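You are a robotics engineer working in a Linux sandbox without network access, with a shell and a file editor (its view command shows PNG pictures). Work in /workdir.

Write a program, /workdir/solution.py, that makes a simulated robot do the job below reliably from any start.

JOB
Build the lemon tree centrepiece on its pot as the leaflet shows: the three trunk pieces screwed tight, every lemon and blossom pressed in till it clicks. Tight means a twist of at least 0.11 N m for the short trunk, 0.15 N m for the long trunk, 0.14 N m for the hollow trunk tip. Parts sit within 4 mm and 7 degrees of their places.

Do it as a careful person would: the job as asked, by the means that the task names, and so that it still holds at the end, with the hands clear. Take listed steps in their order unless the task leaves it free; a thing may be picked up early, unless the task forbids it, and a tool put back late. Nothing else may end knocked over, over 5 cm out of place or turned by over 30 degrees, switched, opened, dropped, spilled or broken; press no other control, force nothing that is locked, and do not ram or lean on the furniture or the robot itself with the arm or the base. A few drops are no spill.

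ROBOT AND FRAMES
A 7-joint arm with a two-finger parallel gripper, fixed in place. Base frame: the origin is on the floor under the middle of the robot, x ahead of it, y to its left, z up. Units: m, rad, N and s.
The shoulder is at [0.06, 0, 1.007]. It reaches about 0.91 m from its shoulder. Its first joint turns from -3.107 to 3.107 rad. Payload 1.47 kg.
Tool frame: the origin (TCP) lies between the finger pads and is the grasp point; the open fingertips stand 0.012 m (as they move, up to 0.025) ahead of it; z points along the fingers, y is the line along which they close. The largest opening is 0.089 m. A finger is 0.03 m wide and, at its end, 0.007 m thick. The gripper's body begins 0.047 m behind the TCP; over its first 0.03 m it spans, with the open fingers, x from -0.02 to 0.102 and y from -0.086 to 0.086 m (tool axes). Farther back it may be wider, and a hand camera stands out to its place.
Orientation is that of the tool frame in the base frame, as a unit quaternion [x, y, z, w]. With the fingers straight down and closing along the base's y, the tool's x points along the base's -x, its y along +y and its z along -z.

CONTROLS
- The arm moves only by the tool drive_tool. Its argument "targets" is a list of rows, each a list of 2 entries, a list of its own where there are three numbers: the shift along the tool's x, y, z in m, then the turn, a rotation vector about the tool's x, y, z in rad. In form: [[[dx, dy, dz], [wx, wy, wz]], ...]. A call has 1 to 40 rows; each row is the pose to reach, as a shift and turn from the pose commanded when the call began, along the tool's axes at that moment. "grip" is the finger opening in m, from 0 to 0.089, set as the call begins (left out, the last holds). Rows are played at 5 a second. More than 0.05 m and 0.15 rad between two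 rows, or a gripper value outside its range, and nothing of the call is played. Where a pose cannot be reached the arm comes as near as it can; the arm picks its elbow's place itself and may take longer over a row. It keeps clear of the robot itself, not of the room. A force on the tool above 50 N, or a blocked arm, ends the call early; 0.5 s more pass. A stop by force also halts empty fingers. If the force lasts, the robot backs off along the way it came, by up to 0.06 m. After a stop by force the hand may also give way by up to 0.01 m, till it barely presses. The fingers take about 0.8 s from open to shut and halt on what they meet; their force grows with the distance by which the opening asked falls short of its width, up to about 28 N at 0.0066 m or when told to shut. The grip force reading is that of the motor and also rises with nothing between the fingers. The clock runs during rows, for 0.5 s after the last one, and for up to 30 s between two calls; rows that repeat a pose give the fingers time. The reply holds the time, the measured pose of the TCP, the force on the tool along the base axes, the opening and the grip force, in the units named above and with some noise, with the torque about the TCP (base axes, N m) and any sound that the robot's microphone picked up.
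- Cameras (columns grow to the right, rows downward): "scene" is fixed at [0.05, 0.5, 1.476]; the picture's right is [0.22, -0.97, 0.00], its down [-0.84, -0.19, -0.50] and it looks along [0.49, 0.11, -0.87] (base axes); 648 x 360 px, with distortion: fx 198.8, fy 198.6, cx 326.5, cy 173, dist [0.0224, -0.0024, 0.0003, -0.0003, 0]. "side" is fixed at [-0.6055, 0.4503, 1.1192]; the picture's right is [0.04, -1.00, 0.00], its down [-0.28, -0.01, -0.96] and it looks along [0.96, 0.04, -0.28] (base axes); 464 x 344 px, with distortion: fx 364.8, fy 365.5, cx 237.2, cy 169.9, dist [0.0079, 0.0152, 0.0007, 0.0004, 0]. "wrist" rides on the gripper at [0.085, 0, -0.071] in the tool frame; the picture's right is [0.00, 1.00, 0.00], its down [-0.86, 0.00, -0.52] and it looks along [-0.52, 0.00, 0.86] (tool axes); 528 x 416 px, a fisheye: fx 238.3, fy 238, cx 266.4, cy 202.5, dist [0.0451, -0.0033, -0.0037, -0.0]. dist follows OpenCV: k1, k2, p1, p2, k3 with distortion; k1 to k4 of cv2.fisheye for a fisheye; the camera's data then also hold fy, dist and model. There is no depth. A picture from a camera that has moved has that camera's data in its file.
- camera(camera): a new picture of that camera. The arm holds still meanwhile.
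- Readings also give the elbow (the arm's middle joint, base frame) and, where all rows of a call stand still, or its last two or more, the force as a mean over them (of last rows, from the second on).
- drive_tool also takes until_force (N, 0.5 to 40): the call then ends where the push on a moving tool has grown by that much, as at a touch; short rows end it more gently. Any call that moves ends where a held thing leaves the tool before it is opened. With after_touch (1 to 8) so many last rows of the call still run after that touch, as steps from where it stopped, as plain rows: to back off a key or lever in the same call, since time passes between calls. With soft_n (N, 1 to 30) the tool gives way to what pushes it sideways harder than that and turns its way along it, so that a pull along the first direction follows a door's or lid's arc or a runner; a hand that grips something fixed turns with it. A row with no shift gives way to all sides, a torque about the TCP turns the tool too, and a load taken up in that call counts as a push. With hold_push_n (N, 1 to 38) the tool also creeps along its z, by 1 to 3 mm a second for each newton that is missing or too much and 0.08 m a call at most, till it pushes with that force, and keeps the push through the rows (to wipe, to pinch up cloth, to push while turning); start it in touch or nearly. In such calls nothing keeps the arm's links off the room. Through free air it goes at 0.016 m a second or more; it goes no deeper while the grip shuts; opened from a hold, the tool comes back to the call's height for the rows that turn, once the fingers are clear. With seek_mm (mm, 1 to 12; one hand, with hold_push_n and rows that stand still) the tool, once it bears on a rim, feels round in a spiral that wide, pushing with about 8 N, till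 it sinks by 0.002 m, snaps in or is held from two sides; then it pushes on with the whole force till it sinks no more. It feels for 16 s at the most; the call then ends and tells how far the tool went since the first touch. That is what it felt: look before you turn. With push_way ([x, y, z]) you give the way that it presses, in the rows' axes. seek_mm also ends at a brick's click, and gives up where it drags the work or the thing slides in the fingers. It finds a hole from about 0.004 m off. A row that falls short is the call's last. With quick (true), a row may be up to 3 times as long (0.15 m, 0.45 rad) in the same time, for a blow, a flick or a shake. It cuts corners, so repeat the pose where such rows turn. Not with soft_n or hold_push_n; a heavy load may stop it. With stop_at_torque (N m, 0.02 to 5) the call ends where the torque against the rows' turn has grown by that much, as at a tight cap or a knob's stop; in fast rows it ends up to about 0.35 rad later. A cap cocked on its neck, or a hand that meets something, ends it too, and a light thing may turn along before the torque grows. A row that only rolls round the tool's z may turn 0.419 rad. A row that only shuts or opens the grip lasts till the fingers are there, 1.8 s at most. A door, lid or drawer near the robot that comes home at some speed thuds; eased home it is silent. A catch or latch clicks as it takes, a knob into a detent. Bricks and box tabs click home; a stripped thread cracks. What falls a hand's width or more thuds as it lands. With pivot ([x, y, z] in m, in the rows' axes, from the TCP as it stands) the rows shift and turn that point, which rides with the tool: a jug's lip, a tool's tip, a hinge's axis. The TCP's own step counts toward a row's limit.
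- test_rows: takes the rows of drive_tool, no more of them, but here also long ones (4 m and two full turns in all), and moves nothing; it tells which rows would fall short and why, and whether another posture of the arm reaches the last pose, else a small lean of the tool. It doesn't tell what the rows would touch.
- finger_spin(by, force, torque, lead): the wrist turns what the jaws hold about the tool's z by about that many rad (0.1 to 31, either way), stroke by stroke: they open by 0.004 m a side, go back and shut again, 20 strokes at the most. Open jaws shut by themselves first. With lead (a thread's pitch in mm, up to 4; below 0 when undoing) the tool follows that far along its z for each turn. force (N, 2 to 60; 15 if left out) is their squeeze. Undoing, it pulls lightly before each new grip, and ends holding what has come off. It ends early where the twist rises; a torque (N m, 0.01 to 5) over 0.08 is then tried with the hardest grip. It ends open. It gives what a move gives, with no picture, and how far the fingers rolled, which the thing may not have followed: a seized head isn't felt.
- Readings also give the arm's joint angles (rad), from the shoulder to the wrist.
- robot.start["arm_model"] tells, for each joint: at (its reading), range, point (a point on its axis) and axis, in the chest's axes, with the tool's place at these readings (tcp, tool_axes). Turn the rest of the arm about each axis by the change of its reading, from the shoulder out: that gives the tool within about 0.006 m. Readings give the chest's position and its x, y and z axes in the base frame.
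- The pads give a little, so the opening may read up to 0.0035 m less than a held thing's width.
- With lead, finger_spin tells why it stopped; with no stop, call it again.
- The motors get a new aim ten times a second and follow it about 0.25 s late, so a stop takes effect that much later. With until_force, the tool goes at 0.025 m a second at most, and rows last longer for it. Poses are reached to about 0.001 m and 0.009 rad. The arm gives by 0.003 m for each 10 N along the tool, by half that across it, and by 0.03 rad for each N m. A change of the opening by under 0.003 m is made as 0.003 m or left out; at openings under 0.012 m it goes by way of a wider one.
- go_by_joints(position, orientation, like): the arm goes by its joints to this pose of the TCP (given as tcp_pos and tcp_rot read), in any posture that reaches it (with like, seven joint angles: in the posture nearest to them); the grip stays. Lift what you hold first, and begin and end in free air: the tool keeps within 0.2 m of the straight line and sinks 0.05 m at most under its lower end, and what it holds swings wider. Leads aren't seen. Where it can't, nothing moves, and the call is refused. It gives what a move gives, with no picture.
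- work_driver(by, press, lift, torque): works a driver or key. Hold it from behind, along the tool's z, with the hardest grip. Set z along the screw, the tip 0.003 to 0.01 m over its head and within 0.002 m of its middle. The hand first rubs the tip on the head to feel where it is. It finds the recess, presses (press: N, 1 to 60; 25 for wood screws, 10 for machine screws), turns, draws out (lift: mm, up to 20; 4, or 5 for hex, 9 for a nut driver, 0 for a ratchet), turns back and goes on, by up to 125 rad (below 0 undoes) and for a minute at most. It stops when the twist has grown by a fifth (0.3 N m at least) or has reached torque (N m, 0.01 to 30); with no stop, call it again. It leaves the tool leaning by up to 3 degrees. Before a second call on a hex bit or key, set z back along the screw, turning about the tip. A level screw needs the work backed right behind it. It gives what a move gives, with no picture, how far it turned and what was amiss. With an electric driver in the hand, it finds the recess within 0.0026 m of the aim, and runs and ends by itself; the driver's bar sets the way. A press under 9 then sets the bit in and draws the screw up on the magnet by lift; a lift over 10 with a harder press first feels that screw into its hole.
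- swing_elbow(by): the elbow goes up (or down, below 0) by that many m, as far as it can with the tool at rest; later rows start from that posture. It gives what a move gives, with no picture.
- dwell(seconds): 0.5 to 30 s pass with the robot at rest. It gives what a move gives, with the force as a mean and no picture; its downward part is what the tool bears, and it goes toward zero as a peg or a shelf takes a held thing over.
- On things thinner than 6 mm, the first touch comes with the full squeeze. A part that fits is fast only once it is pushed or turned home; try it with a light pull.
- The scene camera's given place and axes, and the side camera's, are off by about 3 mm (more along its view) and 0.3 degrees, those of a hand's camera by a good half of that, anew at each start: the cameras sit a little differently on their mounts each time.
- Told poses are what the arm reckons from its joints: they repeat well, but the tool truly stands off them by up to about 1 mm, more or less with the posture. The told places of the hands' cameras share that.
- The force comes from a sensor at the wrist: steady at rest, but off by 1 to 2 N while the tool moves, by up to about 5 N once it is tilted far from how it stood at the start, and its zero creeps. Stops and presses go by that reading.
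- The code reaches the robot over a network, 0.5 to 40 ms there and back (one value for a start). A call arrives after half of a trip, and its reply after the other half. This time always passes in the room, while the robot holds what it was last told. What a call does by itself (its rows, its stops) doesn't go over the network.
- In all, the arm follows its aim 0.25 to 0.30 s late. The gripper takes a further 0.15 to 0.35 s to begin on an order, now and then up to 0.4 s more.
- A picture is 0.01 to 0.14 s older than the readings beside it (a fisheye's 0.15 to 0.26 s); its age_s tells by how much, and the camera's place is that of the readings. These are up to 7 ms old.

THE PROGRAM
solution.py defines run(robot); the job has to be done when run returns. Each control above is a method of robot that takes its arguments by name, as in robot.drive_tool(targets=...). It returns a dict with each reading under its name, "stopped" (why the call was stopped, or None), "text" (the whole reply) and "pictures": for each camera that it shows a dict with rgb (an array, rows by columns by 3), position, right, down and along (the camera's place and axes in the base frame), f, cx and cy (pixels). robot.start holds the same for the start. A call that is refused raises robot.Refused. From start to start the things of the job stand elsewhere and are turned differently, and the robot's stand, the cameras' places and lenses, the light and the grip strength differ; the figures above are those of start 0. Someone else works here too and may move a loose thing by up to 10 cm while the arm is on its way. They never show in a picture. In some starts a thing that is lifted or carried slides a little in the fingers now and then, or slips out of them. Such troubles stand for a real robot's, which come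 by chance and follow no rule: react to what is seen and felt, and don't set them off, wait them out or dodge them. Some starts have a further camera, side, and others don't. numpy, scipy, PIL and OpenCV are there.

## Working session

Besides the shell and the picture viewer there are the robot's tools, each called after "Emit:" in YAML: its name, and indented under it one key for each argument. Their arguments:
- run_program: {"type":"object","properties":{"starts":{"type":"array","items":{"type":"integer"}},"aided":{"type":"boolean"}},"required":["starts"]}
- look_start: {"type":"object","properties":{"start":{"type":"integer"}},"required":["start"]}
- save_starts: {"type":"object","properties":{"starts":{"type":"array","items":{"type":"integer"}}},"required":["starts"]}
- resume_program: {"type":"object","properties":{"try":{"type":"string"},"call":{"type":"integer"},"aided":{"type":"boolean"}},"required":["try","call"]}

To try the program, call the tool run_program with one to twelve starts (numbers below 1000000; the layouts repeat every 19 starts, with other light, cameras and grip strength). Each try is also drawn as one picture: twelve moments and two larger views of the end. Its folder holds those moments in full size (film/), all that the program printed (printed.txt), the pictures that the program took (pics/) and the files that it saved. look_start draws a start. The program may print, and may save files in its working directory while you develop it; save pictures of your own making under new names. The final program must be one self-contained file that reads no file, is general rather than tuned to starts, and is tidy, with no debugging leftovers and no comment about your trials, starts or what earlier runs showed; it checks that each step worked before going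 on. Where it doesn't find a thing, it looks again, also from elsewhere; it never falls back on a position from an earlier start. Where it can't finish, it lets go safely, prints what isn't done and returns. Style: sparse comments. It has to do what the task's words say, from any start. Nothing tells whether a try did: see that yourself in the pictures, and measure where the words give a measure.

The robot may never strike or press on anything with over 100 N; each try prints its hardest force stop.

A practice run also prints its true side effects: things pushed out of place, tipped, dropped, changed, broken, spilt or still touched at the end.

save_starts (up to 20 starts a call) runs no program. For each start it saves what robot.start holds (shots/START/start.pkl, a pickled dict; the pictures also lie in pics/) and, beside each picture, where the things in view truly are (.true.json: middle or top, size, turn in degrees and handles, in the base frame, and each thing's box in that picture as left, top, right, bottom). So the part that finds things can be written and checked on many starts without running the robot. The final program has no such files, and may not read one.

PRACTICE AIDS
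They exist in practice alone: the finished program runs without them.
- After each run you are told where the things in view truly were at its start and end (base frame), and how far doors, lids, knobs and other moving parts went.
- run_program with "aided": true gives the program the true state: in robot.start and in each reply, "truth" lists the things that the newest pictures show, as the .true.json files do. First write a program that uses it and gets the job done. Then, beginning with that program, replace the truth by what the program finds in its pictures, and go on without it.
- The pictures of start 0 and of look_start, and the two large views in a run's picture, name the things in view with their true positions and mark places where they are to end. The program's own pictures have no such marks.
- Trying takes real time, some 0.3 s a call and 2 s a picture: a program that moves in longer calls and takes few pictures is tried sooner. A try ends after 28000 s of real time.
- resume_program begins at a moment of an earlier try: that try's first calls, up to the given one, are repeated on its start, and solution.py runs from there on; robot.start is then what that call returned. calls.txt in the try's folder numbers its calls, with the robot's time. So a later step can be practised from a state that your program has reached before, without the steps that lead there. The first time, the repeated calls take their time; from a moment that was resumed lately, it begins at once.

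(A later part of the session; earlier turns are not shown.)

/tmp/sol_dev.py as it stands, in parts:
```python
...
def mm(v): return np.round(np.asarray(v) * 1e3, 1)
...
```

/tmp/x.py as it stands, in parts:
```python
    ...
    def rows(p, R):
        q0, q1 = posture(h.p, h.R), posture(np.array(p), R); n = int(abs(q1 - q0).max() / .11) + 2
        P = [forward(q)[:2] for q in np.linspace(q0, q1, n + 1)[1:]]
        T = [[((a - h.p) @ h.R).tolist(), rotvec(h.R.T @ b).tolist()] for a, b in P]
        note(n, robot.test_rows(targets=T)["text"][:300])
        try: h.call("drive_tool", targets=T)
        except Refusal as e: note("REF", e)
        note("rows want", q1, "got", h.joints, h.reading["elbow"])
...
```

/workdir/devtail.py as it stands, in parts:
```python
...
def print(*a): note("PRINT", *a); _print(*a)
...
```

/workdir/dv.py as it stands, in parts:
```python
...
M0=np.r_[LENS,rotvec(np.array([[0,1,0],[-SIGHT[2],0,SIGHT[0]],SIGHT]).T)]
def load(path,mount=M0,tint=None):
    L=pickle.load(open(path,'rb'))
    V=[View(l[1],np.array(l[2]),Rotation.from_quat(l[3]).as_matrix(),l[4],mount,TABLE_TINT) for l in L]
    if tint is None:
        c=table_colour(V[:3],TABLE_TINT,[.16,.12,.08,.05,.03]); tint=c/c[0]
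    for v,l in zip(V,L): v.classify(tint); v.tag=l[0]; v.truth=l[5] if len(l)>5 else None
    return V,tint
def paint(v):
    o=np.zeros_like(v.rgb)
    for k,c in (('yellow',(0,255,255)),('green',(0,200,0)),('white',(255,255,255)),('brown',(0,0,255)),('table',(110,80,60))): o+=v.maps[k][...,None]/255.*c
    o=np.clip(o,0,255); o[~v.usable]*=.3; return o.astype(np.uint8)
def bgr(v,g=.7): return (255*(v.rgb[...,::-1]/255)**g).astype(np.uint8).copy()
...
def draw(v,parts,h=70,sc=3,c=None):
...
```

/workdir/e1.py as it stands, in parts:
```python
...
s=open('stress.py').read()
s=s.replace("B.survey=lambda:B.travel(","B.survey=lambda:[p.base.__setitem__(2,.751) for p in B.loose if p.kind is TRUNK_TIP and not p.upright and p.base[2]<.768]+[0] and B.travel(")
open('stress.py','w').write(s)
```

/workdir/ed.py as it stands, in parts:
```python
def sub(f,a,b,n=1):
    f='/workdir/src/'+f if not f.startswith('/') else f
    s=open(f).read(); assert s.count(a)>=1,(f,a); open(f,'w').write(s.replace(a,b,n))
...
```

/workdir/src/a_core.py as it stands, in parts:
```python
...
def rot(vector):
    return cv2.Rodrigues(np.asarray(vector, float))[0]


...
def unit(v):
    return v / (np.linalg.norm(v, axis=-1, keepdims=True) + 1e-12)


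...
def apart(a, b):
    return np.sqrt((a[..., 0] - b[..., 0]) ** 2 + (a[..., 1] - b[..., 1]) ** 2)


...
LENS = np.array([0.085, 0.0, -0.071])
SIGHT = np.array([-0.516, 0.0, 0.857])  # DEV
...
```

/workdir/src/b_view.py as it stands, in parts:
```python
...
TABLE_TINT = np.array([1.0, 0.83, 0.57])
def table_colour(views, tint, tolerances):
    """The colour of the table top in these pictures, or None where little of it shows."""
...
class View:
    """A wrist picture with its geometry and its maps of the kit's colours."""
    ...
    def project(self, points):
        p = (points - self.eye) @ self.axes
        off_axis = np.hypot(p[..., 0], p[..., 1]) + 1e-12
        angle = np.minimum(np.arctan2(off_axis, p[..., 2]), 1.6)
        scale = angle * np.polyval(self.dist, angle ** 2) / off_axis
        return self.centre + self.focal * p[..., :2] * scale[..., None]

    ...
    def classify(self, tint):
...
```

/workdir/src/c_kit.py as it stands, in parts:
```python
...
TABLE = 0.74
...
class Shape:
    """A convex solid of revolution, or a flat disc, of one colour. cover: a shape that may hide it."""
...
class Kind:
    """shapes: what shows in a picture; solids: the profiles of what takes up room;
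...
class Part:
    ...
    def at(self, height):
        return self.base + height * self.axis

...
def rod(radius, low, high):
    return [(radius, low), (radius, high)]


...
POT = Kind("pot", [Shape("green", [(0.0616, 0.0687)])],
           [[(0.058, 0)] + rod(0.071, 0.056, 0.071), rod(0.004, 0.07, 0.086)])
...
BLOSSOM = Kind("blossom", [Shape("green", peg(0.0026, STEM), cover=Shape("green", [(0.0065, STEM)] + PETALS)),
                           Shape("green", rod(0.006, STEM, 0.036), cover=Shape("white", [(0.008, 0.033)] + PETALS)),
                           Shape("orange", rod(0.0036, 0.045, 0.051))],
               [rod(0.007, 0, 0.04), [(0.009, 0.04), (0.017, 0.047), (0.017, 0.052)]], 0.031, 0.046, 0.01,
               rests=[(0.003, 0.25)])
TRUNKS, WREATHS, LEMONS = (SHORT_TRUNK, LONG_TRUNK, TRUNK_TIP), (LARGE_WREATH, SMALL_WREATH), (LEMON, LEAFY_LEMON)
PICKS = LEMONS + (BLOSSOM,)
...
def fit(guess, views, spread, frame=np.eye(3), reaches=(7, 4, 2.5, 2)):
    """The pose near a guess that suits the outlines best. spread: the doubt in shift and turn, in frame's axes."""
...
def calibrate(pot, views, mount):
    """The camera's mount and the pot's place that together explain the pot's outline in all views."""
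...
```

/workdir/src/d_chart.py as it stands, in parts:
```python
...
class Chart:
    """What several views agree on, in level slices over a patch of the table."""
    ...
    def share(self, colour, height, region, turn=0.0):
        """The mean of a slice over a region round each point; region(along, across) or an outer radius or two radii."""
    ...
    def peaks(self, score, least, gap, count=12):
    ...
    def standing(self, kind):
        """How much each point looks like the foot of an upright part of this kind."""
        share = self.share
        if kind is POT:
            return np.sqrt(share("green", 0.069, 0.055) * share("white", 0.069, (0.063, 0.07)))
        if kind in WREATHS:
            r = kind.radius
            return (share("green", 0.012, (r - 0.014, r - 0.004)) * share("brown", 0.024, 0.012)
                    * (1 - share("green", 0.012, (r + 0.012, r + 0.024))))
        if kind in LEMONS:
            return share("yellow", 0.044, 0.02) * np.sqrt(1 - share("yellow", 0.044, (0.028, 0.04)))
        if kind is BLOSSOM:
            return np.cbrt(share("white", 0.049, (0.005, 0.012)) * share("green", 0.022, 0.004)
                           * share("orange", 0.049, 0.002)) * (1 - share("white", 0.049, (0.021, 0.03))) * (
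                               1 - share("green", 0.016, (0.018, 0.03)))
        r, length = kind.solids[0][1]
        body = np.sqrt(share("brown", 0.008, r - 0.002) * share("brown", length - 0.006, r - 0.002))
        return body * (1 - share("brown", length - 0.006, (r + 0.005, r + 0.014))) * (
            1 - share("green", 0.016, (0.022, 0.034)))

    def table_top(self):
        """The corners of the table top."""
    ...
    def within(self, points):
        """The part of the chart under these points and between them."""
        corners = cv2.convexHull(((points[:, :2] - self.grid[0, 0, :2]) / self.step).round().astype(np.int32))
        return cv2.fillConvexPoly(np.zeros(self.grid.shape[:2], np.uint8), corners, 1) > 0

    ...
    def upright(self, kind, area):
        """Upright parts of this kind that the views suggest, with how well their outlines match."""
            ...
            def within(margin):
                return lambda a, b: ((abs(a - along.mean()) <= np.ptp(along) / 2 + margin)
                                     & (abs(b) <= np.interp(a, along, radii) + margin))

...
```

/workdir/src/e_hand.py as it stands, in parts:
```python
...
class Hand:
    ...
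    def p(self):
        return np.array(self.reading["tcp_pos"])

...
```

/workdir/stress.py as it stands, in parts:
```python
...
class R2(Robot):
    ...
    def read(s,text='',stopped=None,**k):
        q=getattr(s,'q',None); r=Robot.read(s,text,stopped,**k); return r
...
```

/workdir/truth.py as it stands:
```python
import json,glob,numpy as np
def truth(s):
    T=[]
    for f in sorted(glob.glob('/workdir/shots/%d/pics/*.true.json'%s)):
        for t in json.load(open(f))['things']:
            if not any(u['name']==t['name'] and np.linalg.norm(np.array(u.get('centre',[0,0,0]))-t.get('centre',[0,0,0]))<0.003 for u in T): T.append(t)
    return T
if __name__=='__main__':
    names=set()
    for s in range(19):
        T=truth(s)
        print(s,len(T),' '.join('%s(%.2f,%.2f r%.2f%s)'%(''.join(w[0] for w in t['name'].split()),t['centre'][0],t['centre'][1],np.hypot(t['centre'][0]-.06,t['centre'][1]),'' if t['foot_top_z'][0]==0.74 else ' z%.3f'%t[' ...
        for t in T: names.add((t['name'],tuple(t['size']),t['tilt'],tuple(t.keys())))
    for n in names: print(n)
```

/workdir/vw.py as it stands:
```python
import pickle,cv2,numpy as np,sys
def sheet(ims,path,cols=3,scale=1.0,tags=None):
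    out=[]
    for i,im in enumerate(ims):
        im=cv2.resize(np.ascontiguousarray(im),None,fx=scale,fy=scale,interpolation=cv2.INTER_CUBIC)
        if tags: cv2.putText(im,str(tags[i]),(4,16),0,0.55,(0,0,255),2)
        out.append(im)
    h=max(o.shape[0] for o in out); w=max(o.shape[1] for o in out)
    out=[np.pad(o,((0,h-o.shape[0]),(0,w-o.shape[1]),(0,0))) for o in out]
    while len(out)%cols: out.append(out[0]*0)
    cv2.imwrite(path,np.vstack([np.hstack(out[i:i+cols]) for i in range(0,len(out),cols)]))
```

View /workdir/runs/031_start103/film.png

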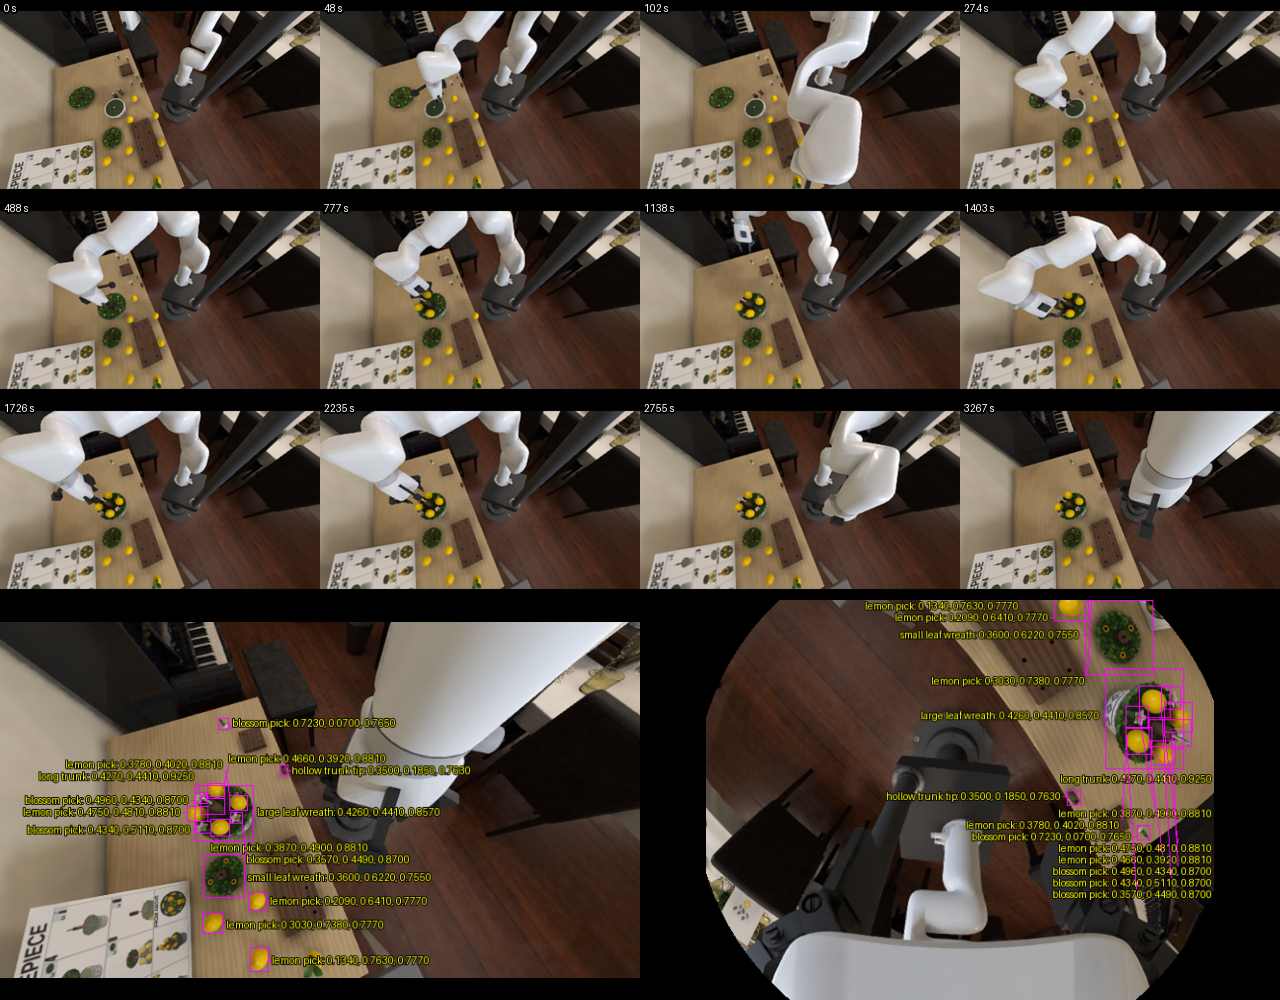

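View /workdir/runs/031_start106/film.png

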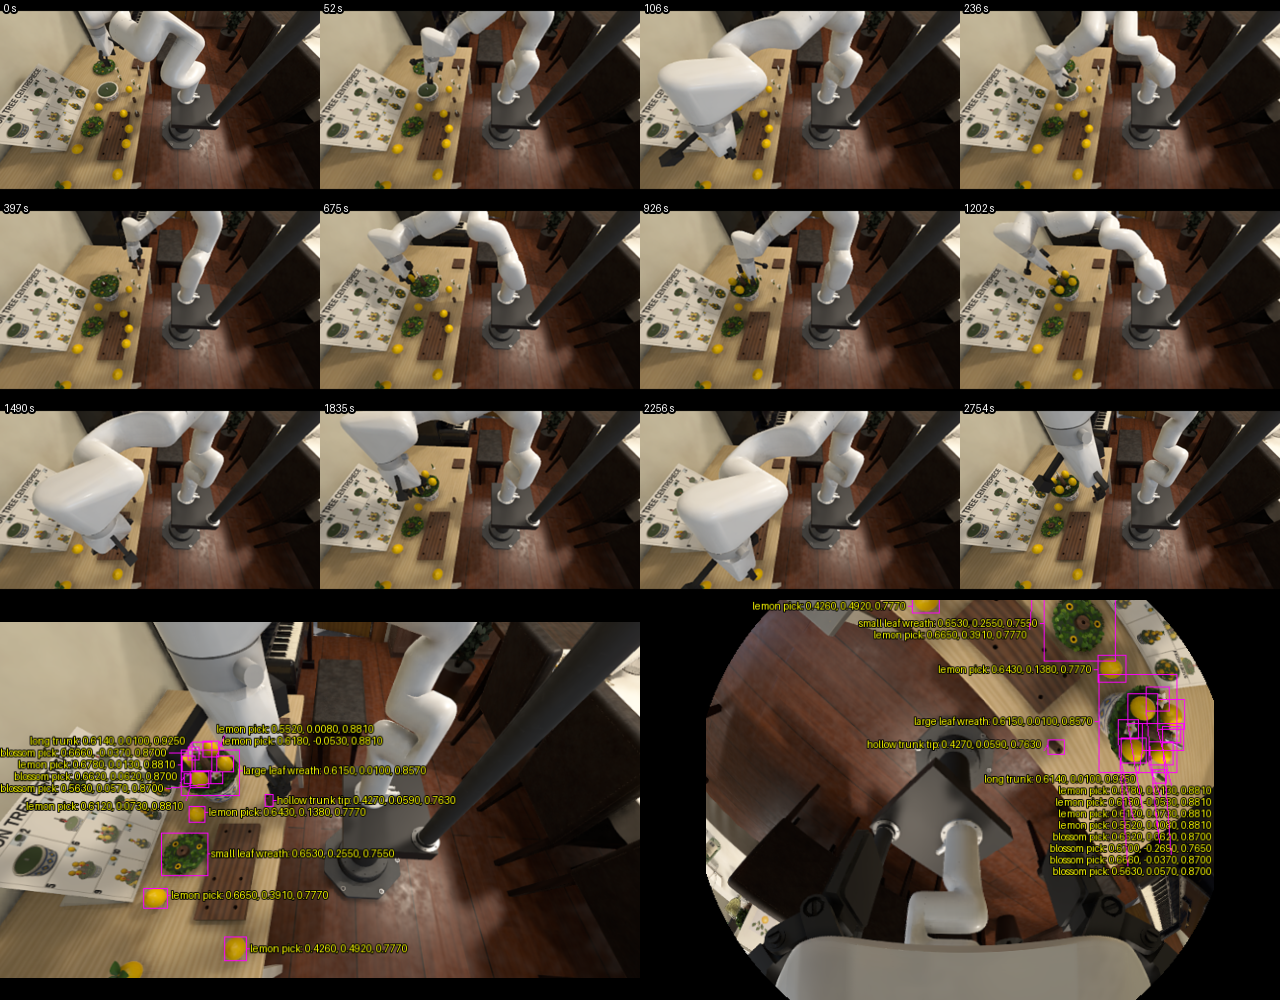

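```bash
cd /workdir; cat > fin.py <<'E'
"""Replays the pictures of a final (unlogged) run."""
import builtins,re
builtins.mm=lambda v:np.round(np.asarray(v)*1e3,1); builtins.versus=lambda *a:''
import dv
from dv import *
G=dv.__dict__; G['note']=lambda *a:None
def pose_of(pic):
    A=np.array([pic['right'],pic['down'],pic['along']]).T; u,_,w=np.linalg.svd(A); A=u@w
    R=A@rot(M0[3:]).T; return np.array(pic['position'])-R@M0[:3],R
def files(run):
    d=glob.glob('/workdir/runs/*'+run)[-1]
    calls=[l.split() for l in open(d+'/calls.txt') if l[0].isdigit()]
    cams=[int(c[0]) for c in calls if c[3]=='camera']
    F=sorted(glob.glob(d+'/pics/*_wrist.png'),key=lambda f:int(os.path.basename(f).split('_')[0]))[-len(cams):]
    return d,dict(zip(cams,F))
def view(f,mount,tint,w):
    pic=json.load(open(f[:-4]+'.json')); pic['rgb']=cv2.imread(f)[...,::-1]; p,R=pose_of(pic)
    return View(pic,p,R,w,mount,tint)
def setup(run):
    d,F=files(run); ns=list(F); c='/tmp/fin_%s.pkl'%os.path.basename(d)
    if not os.path.exists(c):
        V=[view(F[n],M0,TABLE_TINT,.089) for n in ns[:3]]
        col=table_colour(V,TABLE_TINT,[.16,.12,.08,.05,.03]); tint=col/col[0]
        for v in V: v.classify(tint)
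        ch=Chart(V,(.4,0),.7,.005); foot=next(ch.peaks(ch.standing(POT),.4,.1))[0]
        mount,pot=calibrate(Part(POT,foot),[view(F[n],M0,tint,.089) for n in ns[3:13]],M0)
        P={n:pose_of(json.load(open(F[n][:-4]+'.json'))) for n in ns}
        pickle.dump((mount,tint,pot.base,P),open(c,'wb'))
    return (F,*pickle.load(open(c,'rb')))
def survey_groups(P):
    ns=list(P); out=[]
    for i in range(13,len(ns)-8):
        z=[P[n][0][2] for n in ns[i:i+9]]
        if all(abs(a-1.05)<.004 for a in z[:5]) and all(abs(a-1.07)<.004 for a in z[5:8]): out.append(i)
    return ns,out
E
cat > t8.py <<'E'
from fin import *
for run,b in (('031_start106',[.670,-.269]),('031_start103',[.723,.07])):
    F,mount,tint,pot,P=setup(run); ns,gs=survey_groups(P); print(run,pot,tint,[ns[g] for g in gs])
    g=gs[1]; V=[view(F[n],mount,tint,.047) for n in ns[g:g+13]]
    part=Part(BLOSSOM,np.r_[b,TABLE]); rows=[[],[]]
    for v in V:
        c=v.project(part.at(.03))
        if 20<c[0]<508 and 20<c[1]<396:
            x,y=c.astype(int); h=20
            rows[0].append(cv2.resize(bgr(v)[y-h:y+h,x-h:x+h],None,fx=4,fy=4,interpolation=cv2.INTER_CUBIC)); rows[1].append(cv2.resize(paint(v)[y-h:y+h,x-h:x+h],None,fx=4,fy=4,interpolation=cv2.INTER_NEAREST))
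    cv2.imwrite('/tmp/%s.png'%run,np.vstack([np.hstack(r[:9]+[r[0]*0]*(9-len(r))) for r in rows]))
    for W in (V[:9],V):
        ch=Chart(W,pot,.72,.003); s=ch.standing(BLOSSOM); near=apart(ch.grid,part.base)<.01
        i=np.unravel_index((s*near).argmax(),s.shape); sh=ch.share
        print('score',s[i],ch.grid[i],[round(float(a[i]),2) for a in (sh("white",.049,(.005,.012)),sh("green",.022,.004),sh("orange",.049,.002),sh("white",.049,(.021,.03)),sh("green",.016,(.018,.03)))])
        print([(mm(p.base),round(p.match,2)) for p in ch.upright(BLOSSOM,ch.within(ch.table_top()))])
cv2.imwrite('v/a.png',np.vstack([cv2.imread('/tmp/031_start%d.png'%n) for n in (106,103)]))
E
python3 t8.py
```

```text
031_start106 [0.613  0.0103 0.7373] [1.     0.8581 0.6114] [44, 619, 896, 962, 1028, 1094, 1174, 1240, 1306, 1372, 1438, 1504, 1570, 1636, 1702]
score 0.054672528 [ 0.661  -0.2687  0.    ] [0.01, 0.29, 0.05, 0.02, 0.02]
[(array([457.1, -94.6, 739.9]), np.float64(0.38)), (array([405.6, -47.6, 740. ]), np.float64(0.36)), (array([ 567.9, -133. ,  739.8]), np.float64(0.3)), (array([779. ,  30. , 739.9]), np.float64(0.13)), (array([591.3, -40.7, 740. ]), np.float64(0.09)), (array([615.6,  71.1, 740.1]), np.float64(0.07)), (array([641.2, 603.1, 740.1]), np.float64(0.08)), (array([820. ,  50. , 740.1]), np.float64(0.11))]
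score 0.06254795 [ 0.661  -0.2687  0.    ] [0.02, 0.36, 0.03, 0.03, 0.02]
[(array([457.6, -95. , 739.8]), np.float64(0.35)), (array([ 568.8, -133.4,  739.9]), np.float64(0.32)), (array([406. , -48. , 739.9]), np.float64(0.31)), (array([772.4,  15.3, 739.9]), np.float64(0.14)), (array([586.1, -44. , 740. ]), np.float64(0.05)), (array([614.2,  71.5, 740. ]), np.float64(0.06))]
031_start103 [0.4262 0.4417 0.7386] [1.     0.806  0.5726] [44, 558, 627, 697, 767, 1054, 1124, 1199, 1269, 1349, 1418, 1488, 1557, 1627, 1696, 1766, 1836, 1900]
score 0.089133814 [0.7202 0.0727 0.    ] [0.07, 0.85, 0.01, 0.0, 0.03]
[(array([429.7, 207.9, 739.7]), np.float64(0.54)), (array([592. ,  -8.5, 739.8]), np.float64(0.48)), (array([422.4, 132.4, 739.8]), np.float64(0.53)), (array([425. , 760.5, 740. ]), np.float64(0.17)), (array([399.8, 645.7, 740. ]), np.float64(0.11)), (array([368.9, 823.3, 739.9]), np.float64(0.16)), (array([456.2, 733.3, 740.2]), np.float64(0.22)), (array([444.8, 389.9, 739.9]), np.float64(0.08)), (array([372.9, 486.6, 740. ]), np.float64(0.06))]
score 0.03112213 [0.7202 0.0727 0.    ] [0.01, 0.9, 0.0, 0.08, 0.01]
[(array([593.2,  -8.8, 738.9]), np.float64(0.5)), (array([430. , 208.2, 739.7]), np.float64(0.55)), (array([422. , 132.9, 740.1]), np.float64(0.53)), (array([424.6, 762. , 739.9]), np.float64(0.16)), (array([369.2, 823.3, 739.9]), np.float64(0.16)), (array([371.3, 403.1, 740. ]), np.float64(0.06)), (array([373.8, 486.6, 740. ]), np.float64(0.04)), (array([461.8, 719.4, 739.8]), np.float64(0.17))]
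```

View /workdir/v/a.png

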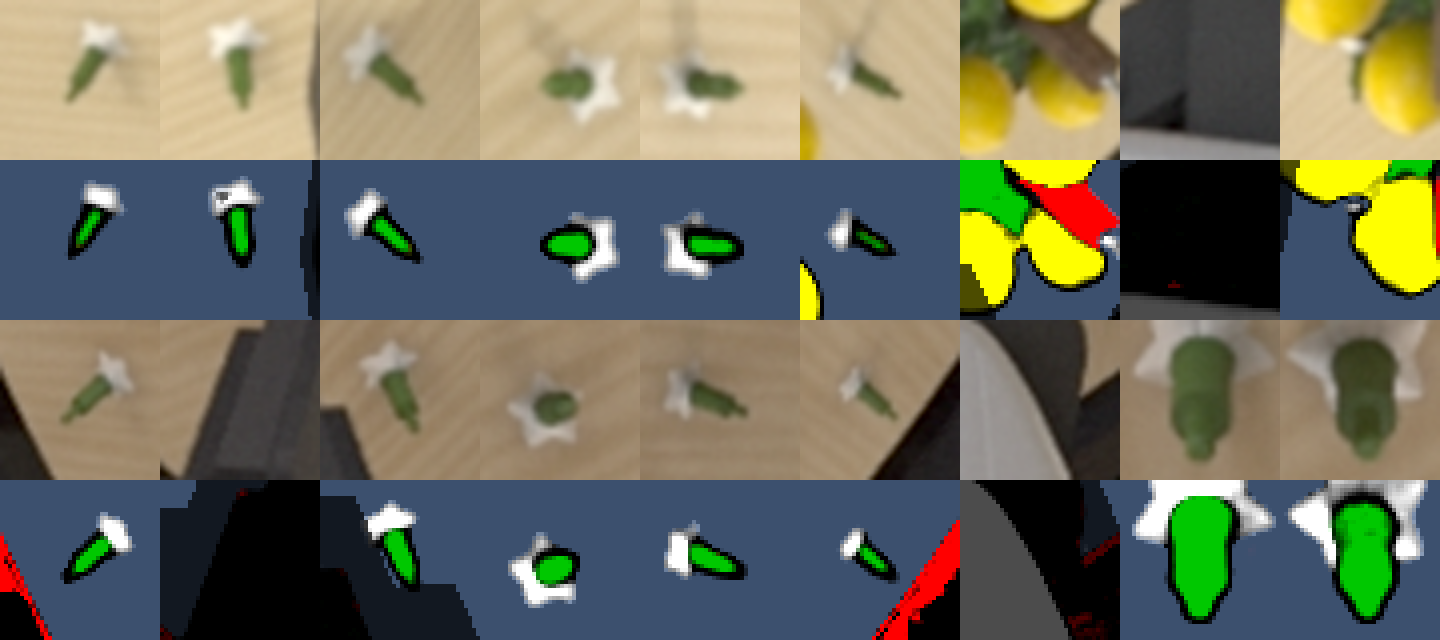

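```bash
cd /workdir; cat > t9.py <<'E'
from fin import *
out=[]
for run,bs in (('031_start106',([.612,-.215],[.670,-.269])),('031_start103',([.687,.002],[.723,.07]))):
    F,mount,tint,pot,P=setup(run); ns,gs=survey_groups(P)
    mid=np.r_[np.mean(bs,0),.765]; row=[]
    lim=ns[gs[1]]; cand=[]
    for n in ns:
        if n>lim+8: break
        p,R=P[n]; eye=p+R@LENS
        if (unit(mid-eye)@(R@SIGHT))>.72 and np.linalg.norm(mid-eye)<.55: cand.append(n)
    print(run,lim,cand)
    for n in cand[-18:]:
        v=view(F[n],mount,tint,.047); c=v.project(mid); h=int(np.clip(238*.09/np.linalg.norm(mid-v.eye),30,120)); x,y=np.clip(c,h,[528-h,416-h]).astype(int)
        im=cv2.resize(bgr(v)[y-h:y+h,x-h:x+h],(160,160),interpolation=cv2.INTER_CUBIC); cv2.putText(im,str(n),(2,14),0,.5,(255,0,0),1); row.append(im)
    row+=[row[0]*0]*(18-len(row)); out+=[np.hstack(row[:9]),np.hstack(row[9:])]
cv2.imwrite('v/a.png',np.vstack(out))
E
python3 t9.py; grep -l "blossom is not where\|blossom has moved" runs/*/printed.txt; grep -h "not where it was\|has moved" runs/02[3-6]*/printed.txt | sort | uniq -c
```

```text
031_start106 619 [3, 6, 12, 15, 27, 30, 33, 36, 52, 56, 64, 68, 82, 149, 163, 168, 171, 175, 205, 316, 320, 352, 491, 495, 498, 609, 613]
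031_start103 558 [6, 56, 60, 64, 68, 82, 88, 548, 552]
runs/020_start32/printed.txt
runs/021_start38/printed.txt
runs/021_start41/printed.txt
runs/021_start43/printed.txt
runs/021_start44/printed.txt
runs/023_start45/printed.txt
runs/023_start46/printed.txt
runs/024_start54/printed.txt
runs/029_start83/printed.txt
runs/029_start84/printed.txt
runs/029_start88/printed.txt
runs/031_start103/printed.txt
runs/031_start106/printed.txt
      1 SKIPPED lemon the lemon is not where it was
      3 Setback the blossom is not where it was
      1 Setback the leafy lemon is not where it was
      1 Setback the lemon is not where it was
      3 Setback: the large wreath is not where it was
      2 Setback: the leafy lemon is not where it was
      8 Setback: the lemon is not where it was
      2 Setback: the small wreath is not where it was
      2 Setback: the trunk tip is not where it was
```

View /workdir/v/a.png

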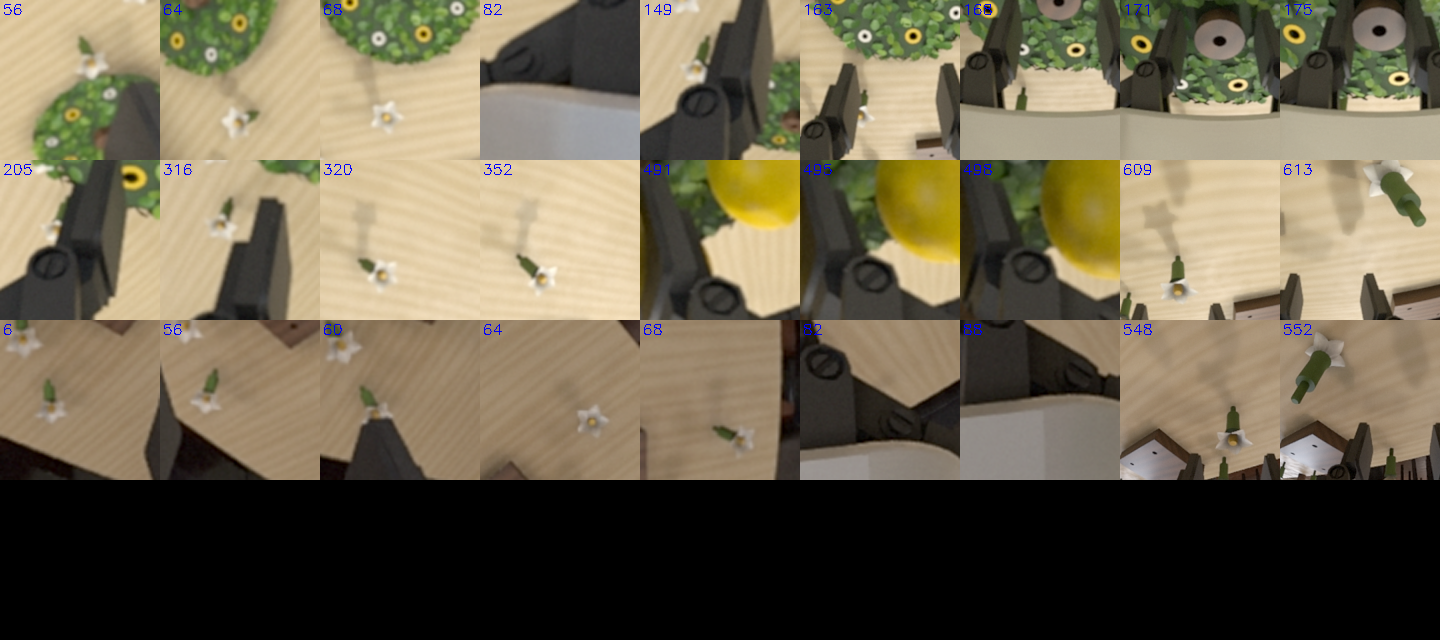

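```bash
cd /workdir; cat > t10.py <<'E'
import glob,pickle,numpy as np,re,os
for d in sorted(glob.glob('runs/0[123]*')):
    if not os.path.exists(d+'/meta.pkl'): continue
    try: meta=pickle.load(open(d+'/meta.pkl','rb'))
    except Exception as e: continue
    log=open(d+'/log.txt').read() if os.path.exists(d+'/log.txt') else ''
    ev=[(int(n),s) for n,s in re.findall(r'#(\d+) (?:PRINT )?(?:Setback|SKIPPED):? (.*)',log)]
    for i,(n,s) in enumerate(ev):
        if 'not where' not in s and 'has moved' not in s: continue
        if i and ('CHAOS' in ev[i-1][1] or n-ev[i-1][0]<130): continue
        before=[t for m in meta if m[0]<n-3 for t in (m[-1] or [])]
        after=[t for m in meta if n<=m[0]<n+45 for t in (m[-1] or [])]
        new={(t['name'],t.get('tilt'),tuple(np.round(t['centre'],3).tolist())) for t in after if t['centre'][2]<.82 and all(np.linalg.norm(np.subtract(t['centre'],u['centre']))>.01 for u in before if u['name']==t['name'])}
        print(d[5:],n,s[:34],list(new)[:2],'' if before else 'no truth')
E
python3 t10.py
```

```text
020_start32 35 a blossom has moved [] 
021_start39 402 the lemon is not where it was [('lemon pick', 88, (0.367, 0.217, 0.763))] 
021_start41 146 the large wreath is not where it w [('large leaf wreath', 0, (0.825, 0.254, 0.755)), ('large leaf wreath', 0, (0.825, 0.254, 0.79))] 
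021_start41 555 the blossom is not where it was [] 
021_start43 549 the blossom is not where it was [] 
021_start44 552 the blossom is not where it was [] 
023_start45 132 the blossom is not where it was [('long trunk', 0, (0.466, 0.224, 0.793)), ('blossom pick', 180, (0.445, 0.261, 0.765))] 
023_start46 136 the blossom is not where it was [('short trunk', 90, (0.527, 0.425, 0.754)), ('long trunk', 0, (0.466, 0.33, 0.793))] 
023_start50 263 the lemon is not where it was [('blossom pick', 75, (0.703, -0.23, 0.749)), ('lemon pick', 90, (0.389, 0.671, 0.763))] 
024_start53 1060 the lemon is not where it was [('lemon pick', 90, (-0.003, 0.632, 0.763))] 
024_start54 92 the blossom is not where it was [('lemon pick', 0, (0.527, 0.481, 0.818)), ('lemon pick', 86, (0.631, 0.593, 0.762))] 
024_start55 1830 the small wreath is not where it w [] 
024_start56 1305 the lemon is not where it was [('lemon pick', 92, (0.39, 0.46, 0.763))] 
024_start61 1065 the lemon is not where it was [('lemon pick', 92, (0.622, 0.402, 0.763))] 
024_start61 1321 the trunk tip is not where it was [] 
024_start62 796 the large wreath is not where it w [('blossom pick', 2, (0.48, -0.007, 0.778)), ('blossom pick', 6, (0.484, -0.027, 0.803))] 
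026_start73 1299 the leafy lemon is not where it wa [] 
026_start76 162 the large wreath is not where it w [('large leaf wreath', 0, (0.764, 0.278, 0.755))] 
026_start78 560 the lemon is not where it was [('lemon pick', 82, (0.345, -0.197, 0.762))] 
029_start83 614 the blossom is not where it was [] 
029_start86 502 the lemon is not where it was [('lemon pick', 88, (0.462, 0.188, 0.763))] 
030_start96 766 the lemon is not where it was [('lemon pick', 79, (0.352, 0.413, 0.762))] 
```

```bash
cd /workdir; for r in "024_start61 1321" "024_start55 1830" "029_start83 614" "026_start73 1299"; do set -- $r; echo == $r; awk -v n=$2 '{k=substr($1,2)+0} k>=n-6 && k<n+75' runs/$1/log.txt | grep "PRINT\|Setback\|found\|measure" | cut -c1-150 | head -14; done; grep -c "" /dev/null; for d in runs/025* runs/026* runs/029* runs/030*; do echo -n "$(basename $d | cut -c10-): "; grep -h "Setback" $d/printed.txt | grep -v CHAOS | head -2 | cut -c10-40 | tr '\n' ';'; echo; done | paste - - -
```

```text
== 024_start61 1321
#1321 measure trunk tip [0. 0. 0.] [0. 0. 0.] 0.00 [0.6141 0.1105 0.9624] | true-me [-0.1 -0.5 -0.4] tilt 0/0.0
#1321 PRINT Setback: the trunk tip is not where it was
#1326 measure trunk tip [0. 0. 0.] [0. 0. 0.] 0.00 [0.6141 0.1105 0.9624] | true-me [-0.1 -0.5 -0.4] tilt 0/0.0
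#1326 PRINT Setback: the trunk tip is not where it was
#1383 found leafy lemon [ 0.6389 -0.3145  0.7405] 0.69 
#1389 measure leafy lemon [ 0.4 -0.2 -0.2] [0. 0. 0.] 0.27 [ 0.6394 -0.3147  0.7402] 
#1389 measure leafy lemon [ 0.4 -0.2 -0.2] [0. 0. 0.] 0.27 [ 0.6394 -0.3147  0.7402] 
#1393 measure leafy lemon [-1.3  1.2 -1.6] [0. 0. 0.] 0.53 [ 0.6381 -0.3135  0.7386] 
#1393 measure leafy lemon [-0.7  0.9 -1.2] [0. 0. 0.] 0.40 [ 0.6383 -0.3137  0.7393] 
== 024_start55 1830
#1830 measure small wreath [-0.6  0.8 -0.3] [-0.2 -0.1 95.7] 0.11 [ 0.3707 -0.3535  0.9288] | true-me [ 0.3 -3.5  3.2] tilt 0/0.1
#1830 PRINT Setback: the small wreath is not where it was
#1868 measure leafy lemon [-1.4 -0.2 -0.7] [0. 0. 0.] 0.34 [ 0.6729 -0.1438  0.7382] 
#1868 measure leafy lemon [-1.4 -0.2 -0.7] [0. 0. 0.] 0.34 [ 0.6729 -0.1438  0.7382] 
#1873 measure leafy lemon [ 0.3 -0.1  0.2] [0. 0. 0.] 0.62 [ 0.6732 -0.1439  0.7384] 
#1873 measure leafy lemon [-1.3 -0.1 -1. ] [0. 0. 0.] 0.47 [ 0.673  -0.1438  0.738 ] 
#1876 measure leafy lemon [ 0.1 -0.6  1.7] [0. 0. 0.] 0.57 [ 0.6732 -0.1444  0.7397] 
#1876 measure leafy lemon [-1.  -0.7  0.8] [0. 0. 0.] 0.48 [ 0.6733 -0.1444  0.7397] 
#1888 measure trunk tip [-0.7 -1.5 -0. ] [ 0.1 -0.  -0. ] 0.60 [ 0.3708 -0.3561  0.9618] | true-me [0.2 0.1 0.2] tilt 0/0.0
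#1892 measure trunk tip [0.1 0.1 0.1] [ 0.1 -0.1  0. ] 0.64 [ 0.3709 -0.356   0.962 ] | true-me [0.1 0.  0. ] tilt 0/0.0
== 029_start83 614
#614 measure blossom [0. 0. 0.] [0. 0. 0.] 0.00 [0.5791 0.1493 0.74  ] | true-me [ 13.9 -19.3 -16.5] tilt 75/0.0
#614 PRINT Setback: the blossom is not where it was
#664 found small wreath [0.3368 0.564  0.7387] 0.64 
#664 found lemon [0.0874 0.7324 0.7374] 0.86 
#664 found lemon [0.19   0.4845 0.7445] 0.85 
#664 found lemon [0.084  0.483  0.7453] 0.85 
#664 found leafy lemon [0.2102 0.7233 0.7387] 0.76 
#664 found blossom [0.4643 0.1334 0.7385] 0.62 
#664 found blossom [0.4089 0.1984 0.7395] 0.59 
#664 found blossom [0.3649 0.1601 0.7393] 0.57 
#664 found blossom [0.571  0.1378 0.7422] 0.39 [ 0.9168 -0.3049  0.2579]
#664 found trunk tip [0.6181 0.229  0.7391] 0.82 
#677 measure large wreath [-0.8 -0.9  0.1] [-0.  -0.1  7.6] 0.65 [0.4261 0.371  0.8411] | true-me [0.8 0.  0.9] tilt 0/0.2
#677 measure long trunk [-0.5  0.7 -0.2] [-0.2  0.2 -0. ] 0.62 [0.4265 0.3707 0.8701] | true-me [0.5 0.3 1.9] tilt 0/0.0
== 026_start73 1299
#1294 measure leafy lemon [ 1.5  1.9 -1.3] [0. 0. 0.] 0.77 [0.6152 0.6374 0.7395] 
#1294 measure leafy lemon [ 1.5  1.9 -1.3] [0. 0. 0.] 0.77 [0.6152 0.6374 0.7395] 
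#1299 measure leafy lemon [ 0.  -1.2 -0.1] [0. 0. 0.] 0.00 [0.6153 0.6362 0.7393] 
#1299 PRINT Setback: the leafy lemon is not where it was
#1350 found leafy lemon [0.5942 0.5364 0.7611] 0.79 [0.5351 0.8433 0.0495]
#1363 measure small wreath [0.4 0.7 0.2] [ 0.  -0.  -0.6] 0.53 [0.615  0.1598 0.932 ] | true-me [ 0.1  0.2 -0. ] tilt 0/0.1
#1363 measure trunk tip [-0.4 -0.5  0.1] [0.1 0.  0. ] 0.60 [0.6143 0.1599 0.9617] | true-me [-0.3  0.1  0.3] tilt 0/0.0
#1369 measure leafy lemon [ 0.5  1.  -0.2] [ 1.8  0.9 -4.2] 0.83 [0.5946 0.5374 0.7608] 
#1369 measure leafy lemon [ 0.5  1.  -0.2] [ 1.8  0.9 -4.2] 0.83 [0.5946 0.5374 0.7608] 
0
63: the lemon does not go in;the lemon does not go in;	64: 	65: 
66: 	67: 	68: the lemon does not go in;there is no free way;
69: 	70: the lemon does not go in;	71: the blossom does not go in;the blossom does not go in;
72: no blossom was found;no blossom was found;	73: the leafy lemon is not where it;there is no free way;	74: the hand was stopped on its way;
75: the hand was stopped on its way;no lemon can be reached;	76: the large wreath is not where i;	77: 
78: the lemon is not where it was;	79: 	80: 
81: 	82: 	83: the blossom is not where it was;the trunk tip does not come tig;
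84: the blossom is not where it was;the hand was stopped on its way;	85: there is no free way;there is no free way;	86: the lemon is not where it was;the trunk tip does not come tig;
87: the blossom does not go in;the trunk tip does not come tig;	88: the hand met something;the hand met something;	89: the hand was stopped on its way;
90: the hand met something;the hand met something;	91: the lemon does not go in;the leafy lemon does not go in;	92: the hand was stopped on its way;the trunk tip does not come tig;
100: 	101: 	102: the blossom does not go in;no lemon was found;
93: no large wreath was found;no large wreath was found;	94: no trunk tip can be reached;no trunk tip can be reached;	95: the hand was stopped on its way;
96: there is no free way;the lemon is not where it was;	97: the hand was stopped on its way;the large wreath is not where i;	98: 
99: no lemon can be reached;no lemon can be reached;		
```

```bash
cd /workdir
python3 - <<'E'
from ed import *
sub('c_kit.py','''TRUNKS, WREATHS, LEMONS =''','''STALK, SPIKE = rod(0.006, 0.01, 0.039), rod(0.0026, 0.039, 0.051)
UPTURNED_BLOSSOM = Kind("upturned blossom", [Shape("green", STALK, cover=Shape("green", SPIKE)),
                                             Shape("green", SPIKE, cover=Shape("green", STALK))],
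                        [rod(0.017, 0, 0.008), STALK + SPIKE], 0.012, 0.031, 0.008)
TRUNKS, WREATHS, LEMONS =''')
sub('d_chart.py','''        r, length = kind.solids[0][1]
''','''        if kind is UPTURNED_BLOSSOM:
            return np.sqrt(share("white", 0.004, (0.006, 0.013)) * share("green", 0.032, 0.004)) * (
                1 - share("white", 0.004, (0.021, 0.03))) * (1 - share("green", 0.032, (0.018, 0.03)))
        r, length = kind.solids[0][1]
''')
E
cat > t11.py <<'E'
from fin import *
ims=[]
for run,b in (('031_start106',[.670,-.269]),('031_start103',[.723,.07])):
    F,mount,tint,pot,P=setup(run); ns,gs=survey_groups(P)
    part=Part(UPTURNED_BLOSSOM,np.r_[b,TABLE])
    for g in gs[1:4]:
        V=[view(F[n],mount,tint,.047) for n in ns[g:g+9]]
        ch=Chart(V,pot,.72,.003); s=ch.standing(UPTURNED_BLOSSOM); near=apart(ch.grid,part.base)<.01
        print(run,ns[g],'score %.2f'%(s*near).max(),[(mm(p.base),round(float(p.match),2)) for p in ch.upright(UPTURNED_BLOSSOM,ch.within(ch.table_top()))])
    k=0
    for n in ns[gs[1]-1:]:
        p,R=P[n]; eye=p+R@LENS; d=part.at(.03)-eye
        if np.linalg.norm(d)<.23 and unit(d)@R@SIGHT>.6 and k<7:
            v=view(F[n],mount,tint,.047); f=fit(part,[v],[.004,.004,.002,0,0,0]); k+=1
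            print(n,mm(f.base-part.base),'%.2f'%f.match); ims.append(draw(v,[f],36,5))
cv2.imwrite('v/a.png',np.vstack([np.hstack((ims+[ims[0]*0]*8)[i:i+4]) for i in (0,4)]))
E
python3 t11.py
```

```text
031_start106 619 score 0.45 [(array([ 668.3, -269. ,  739.6]), 0.44), (array([779.9, 139.9, 739.9]), 0.13), (array([580.4,  40.2, 740. ]), 0.1), (array([793.,  55., 740.]), 0.16), (array([584.2,  -3.7, 740.1]), 0.09)]
031_start106 896 score 0.49 [(array([ 668.3, -269.1,  739.7]), 0.46), (array([792.7,  53.9, 740. ]), 0.17), (array([781.1, 138.3, 740. ]), 0.17), (array([584.2,  25.2, 739.9]), 0.1), (array([579.5, -23.3, 740. ]), 0.09)]
031_start106 962 score 0.43 [(array([ 668.4, -269.1,  739.7]), 0.41), (array([780. , 136.6, 739.9]), 0.15), (array([792.8,  54.8, 740. ]), 0.16), (array([576.5,  39.9, 740. ]), 0.11), (array([572.8, -20.9, 740. ]), 0.08)]
613 [ 0.1  1.8 -0.1] 0.54
1147 [-1.3  2.4 -0.1] 0.68
1151 [ 0.7 -0.2  0.1] 0.66
1155 [-1.9 -0.2  0. ] 0.74
031_start103 558 score 0.61 [(array([721.5,  70.7, 739.6]), 0.63), (array([373.1, 810.1, 740. ]), 0.13), (array([448.2, 727.8, 740. ]), 0.21), (array([427.4, 748.5, 740. ]), 0.18), (array([380.2, 450.3, 740. ]), 0.07), (array([417.6, 411.8, 740. ]), 0.11)]
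031_start103 627 score 0.60 [(array([722.2,  70. , 739.3]), 0.62), (array([449.2, 727.8, 740. ]), 0.25), (array([374.5, 807.8, 739.9]), 0.22), (array([429.2, 751.5, 740.1]), 0.22), (array([400.1, 434. , 740.1]), 0.08)]
031_start103 697 score 0.63 [(array([721.8,  70. , 739.5]), 0.64), (array([374.1, 808.6, 739.9]), 0.18), (array([449.7, 727.5, 740. ]), 0.19), (array([428.5, 750. , 740. ]), 0.17), (array([375.5, 437.6, 740. ]), 0.13)]
552 [ 1.8 -2.3  0.4] 0.57
595 [-1.1  1.   0.3] 0.68
599 [1.1 0.2 0.2] 0.67
603 [-1.  -1.   0.4] 0.67
622 [-0.8  0.   0.3] 0.46
664 [-0.9  1.4  0.5] 0.70
668 [0.9 0.1 0.3] 0.75
```

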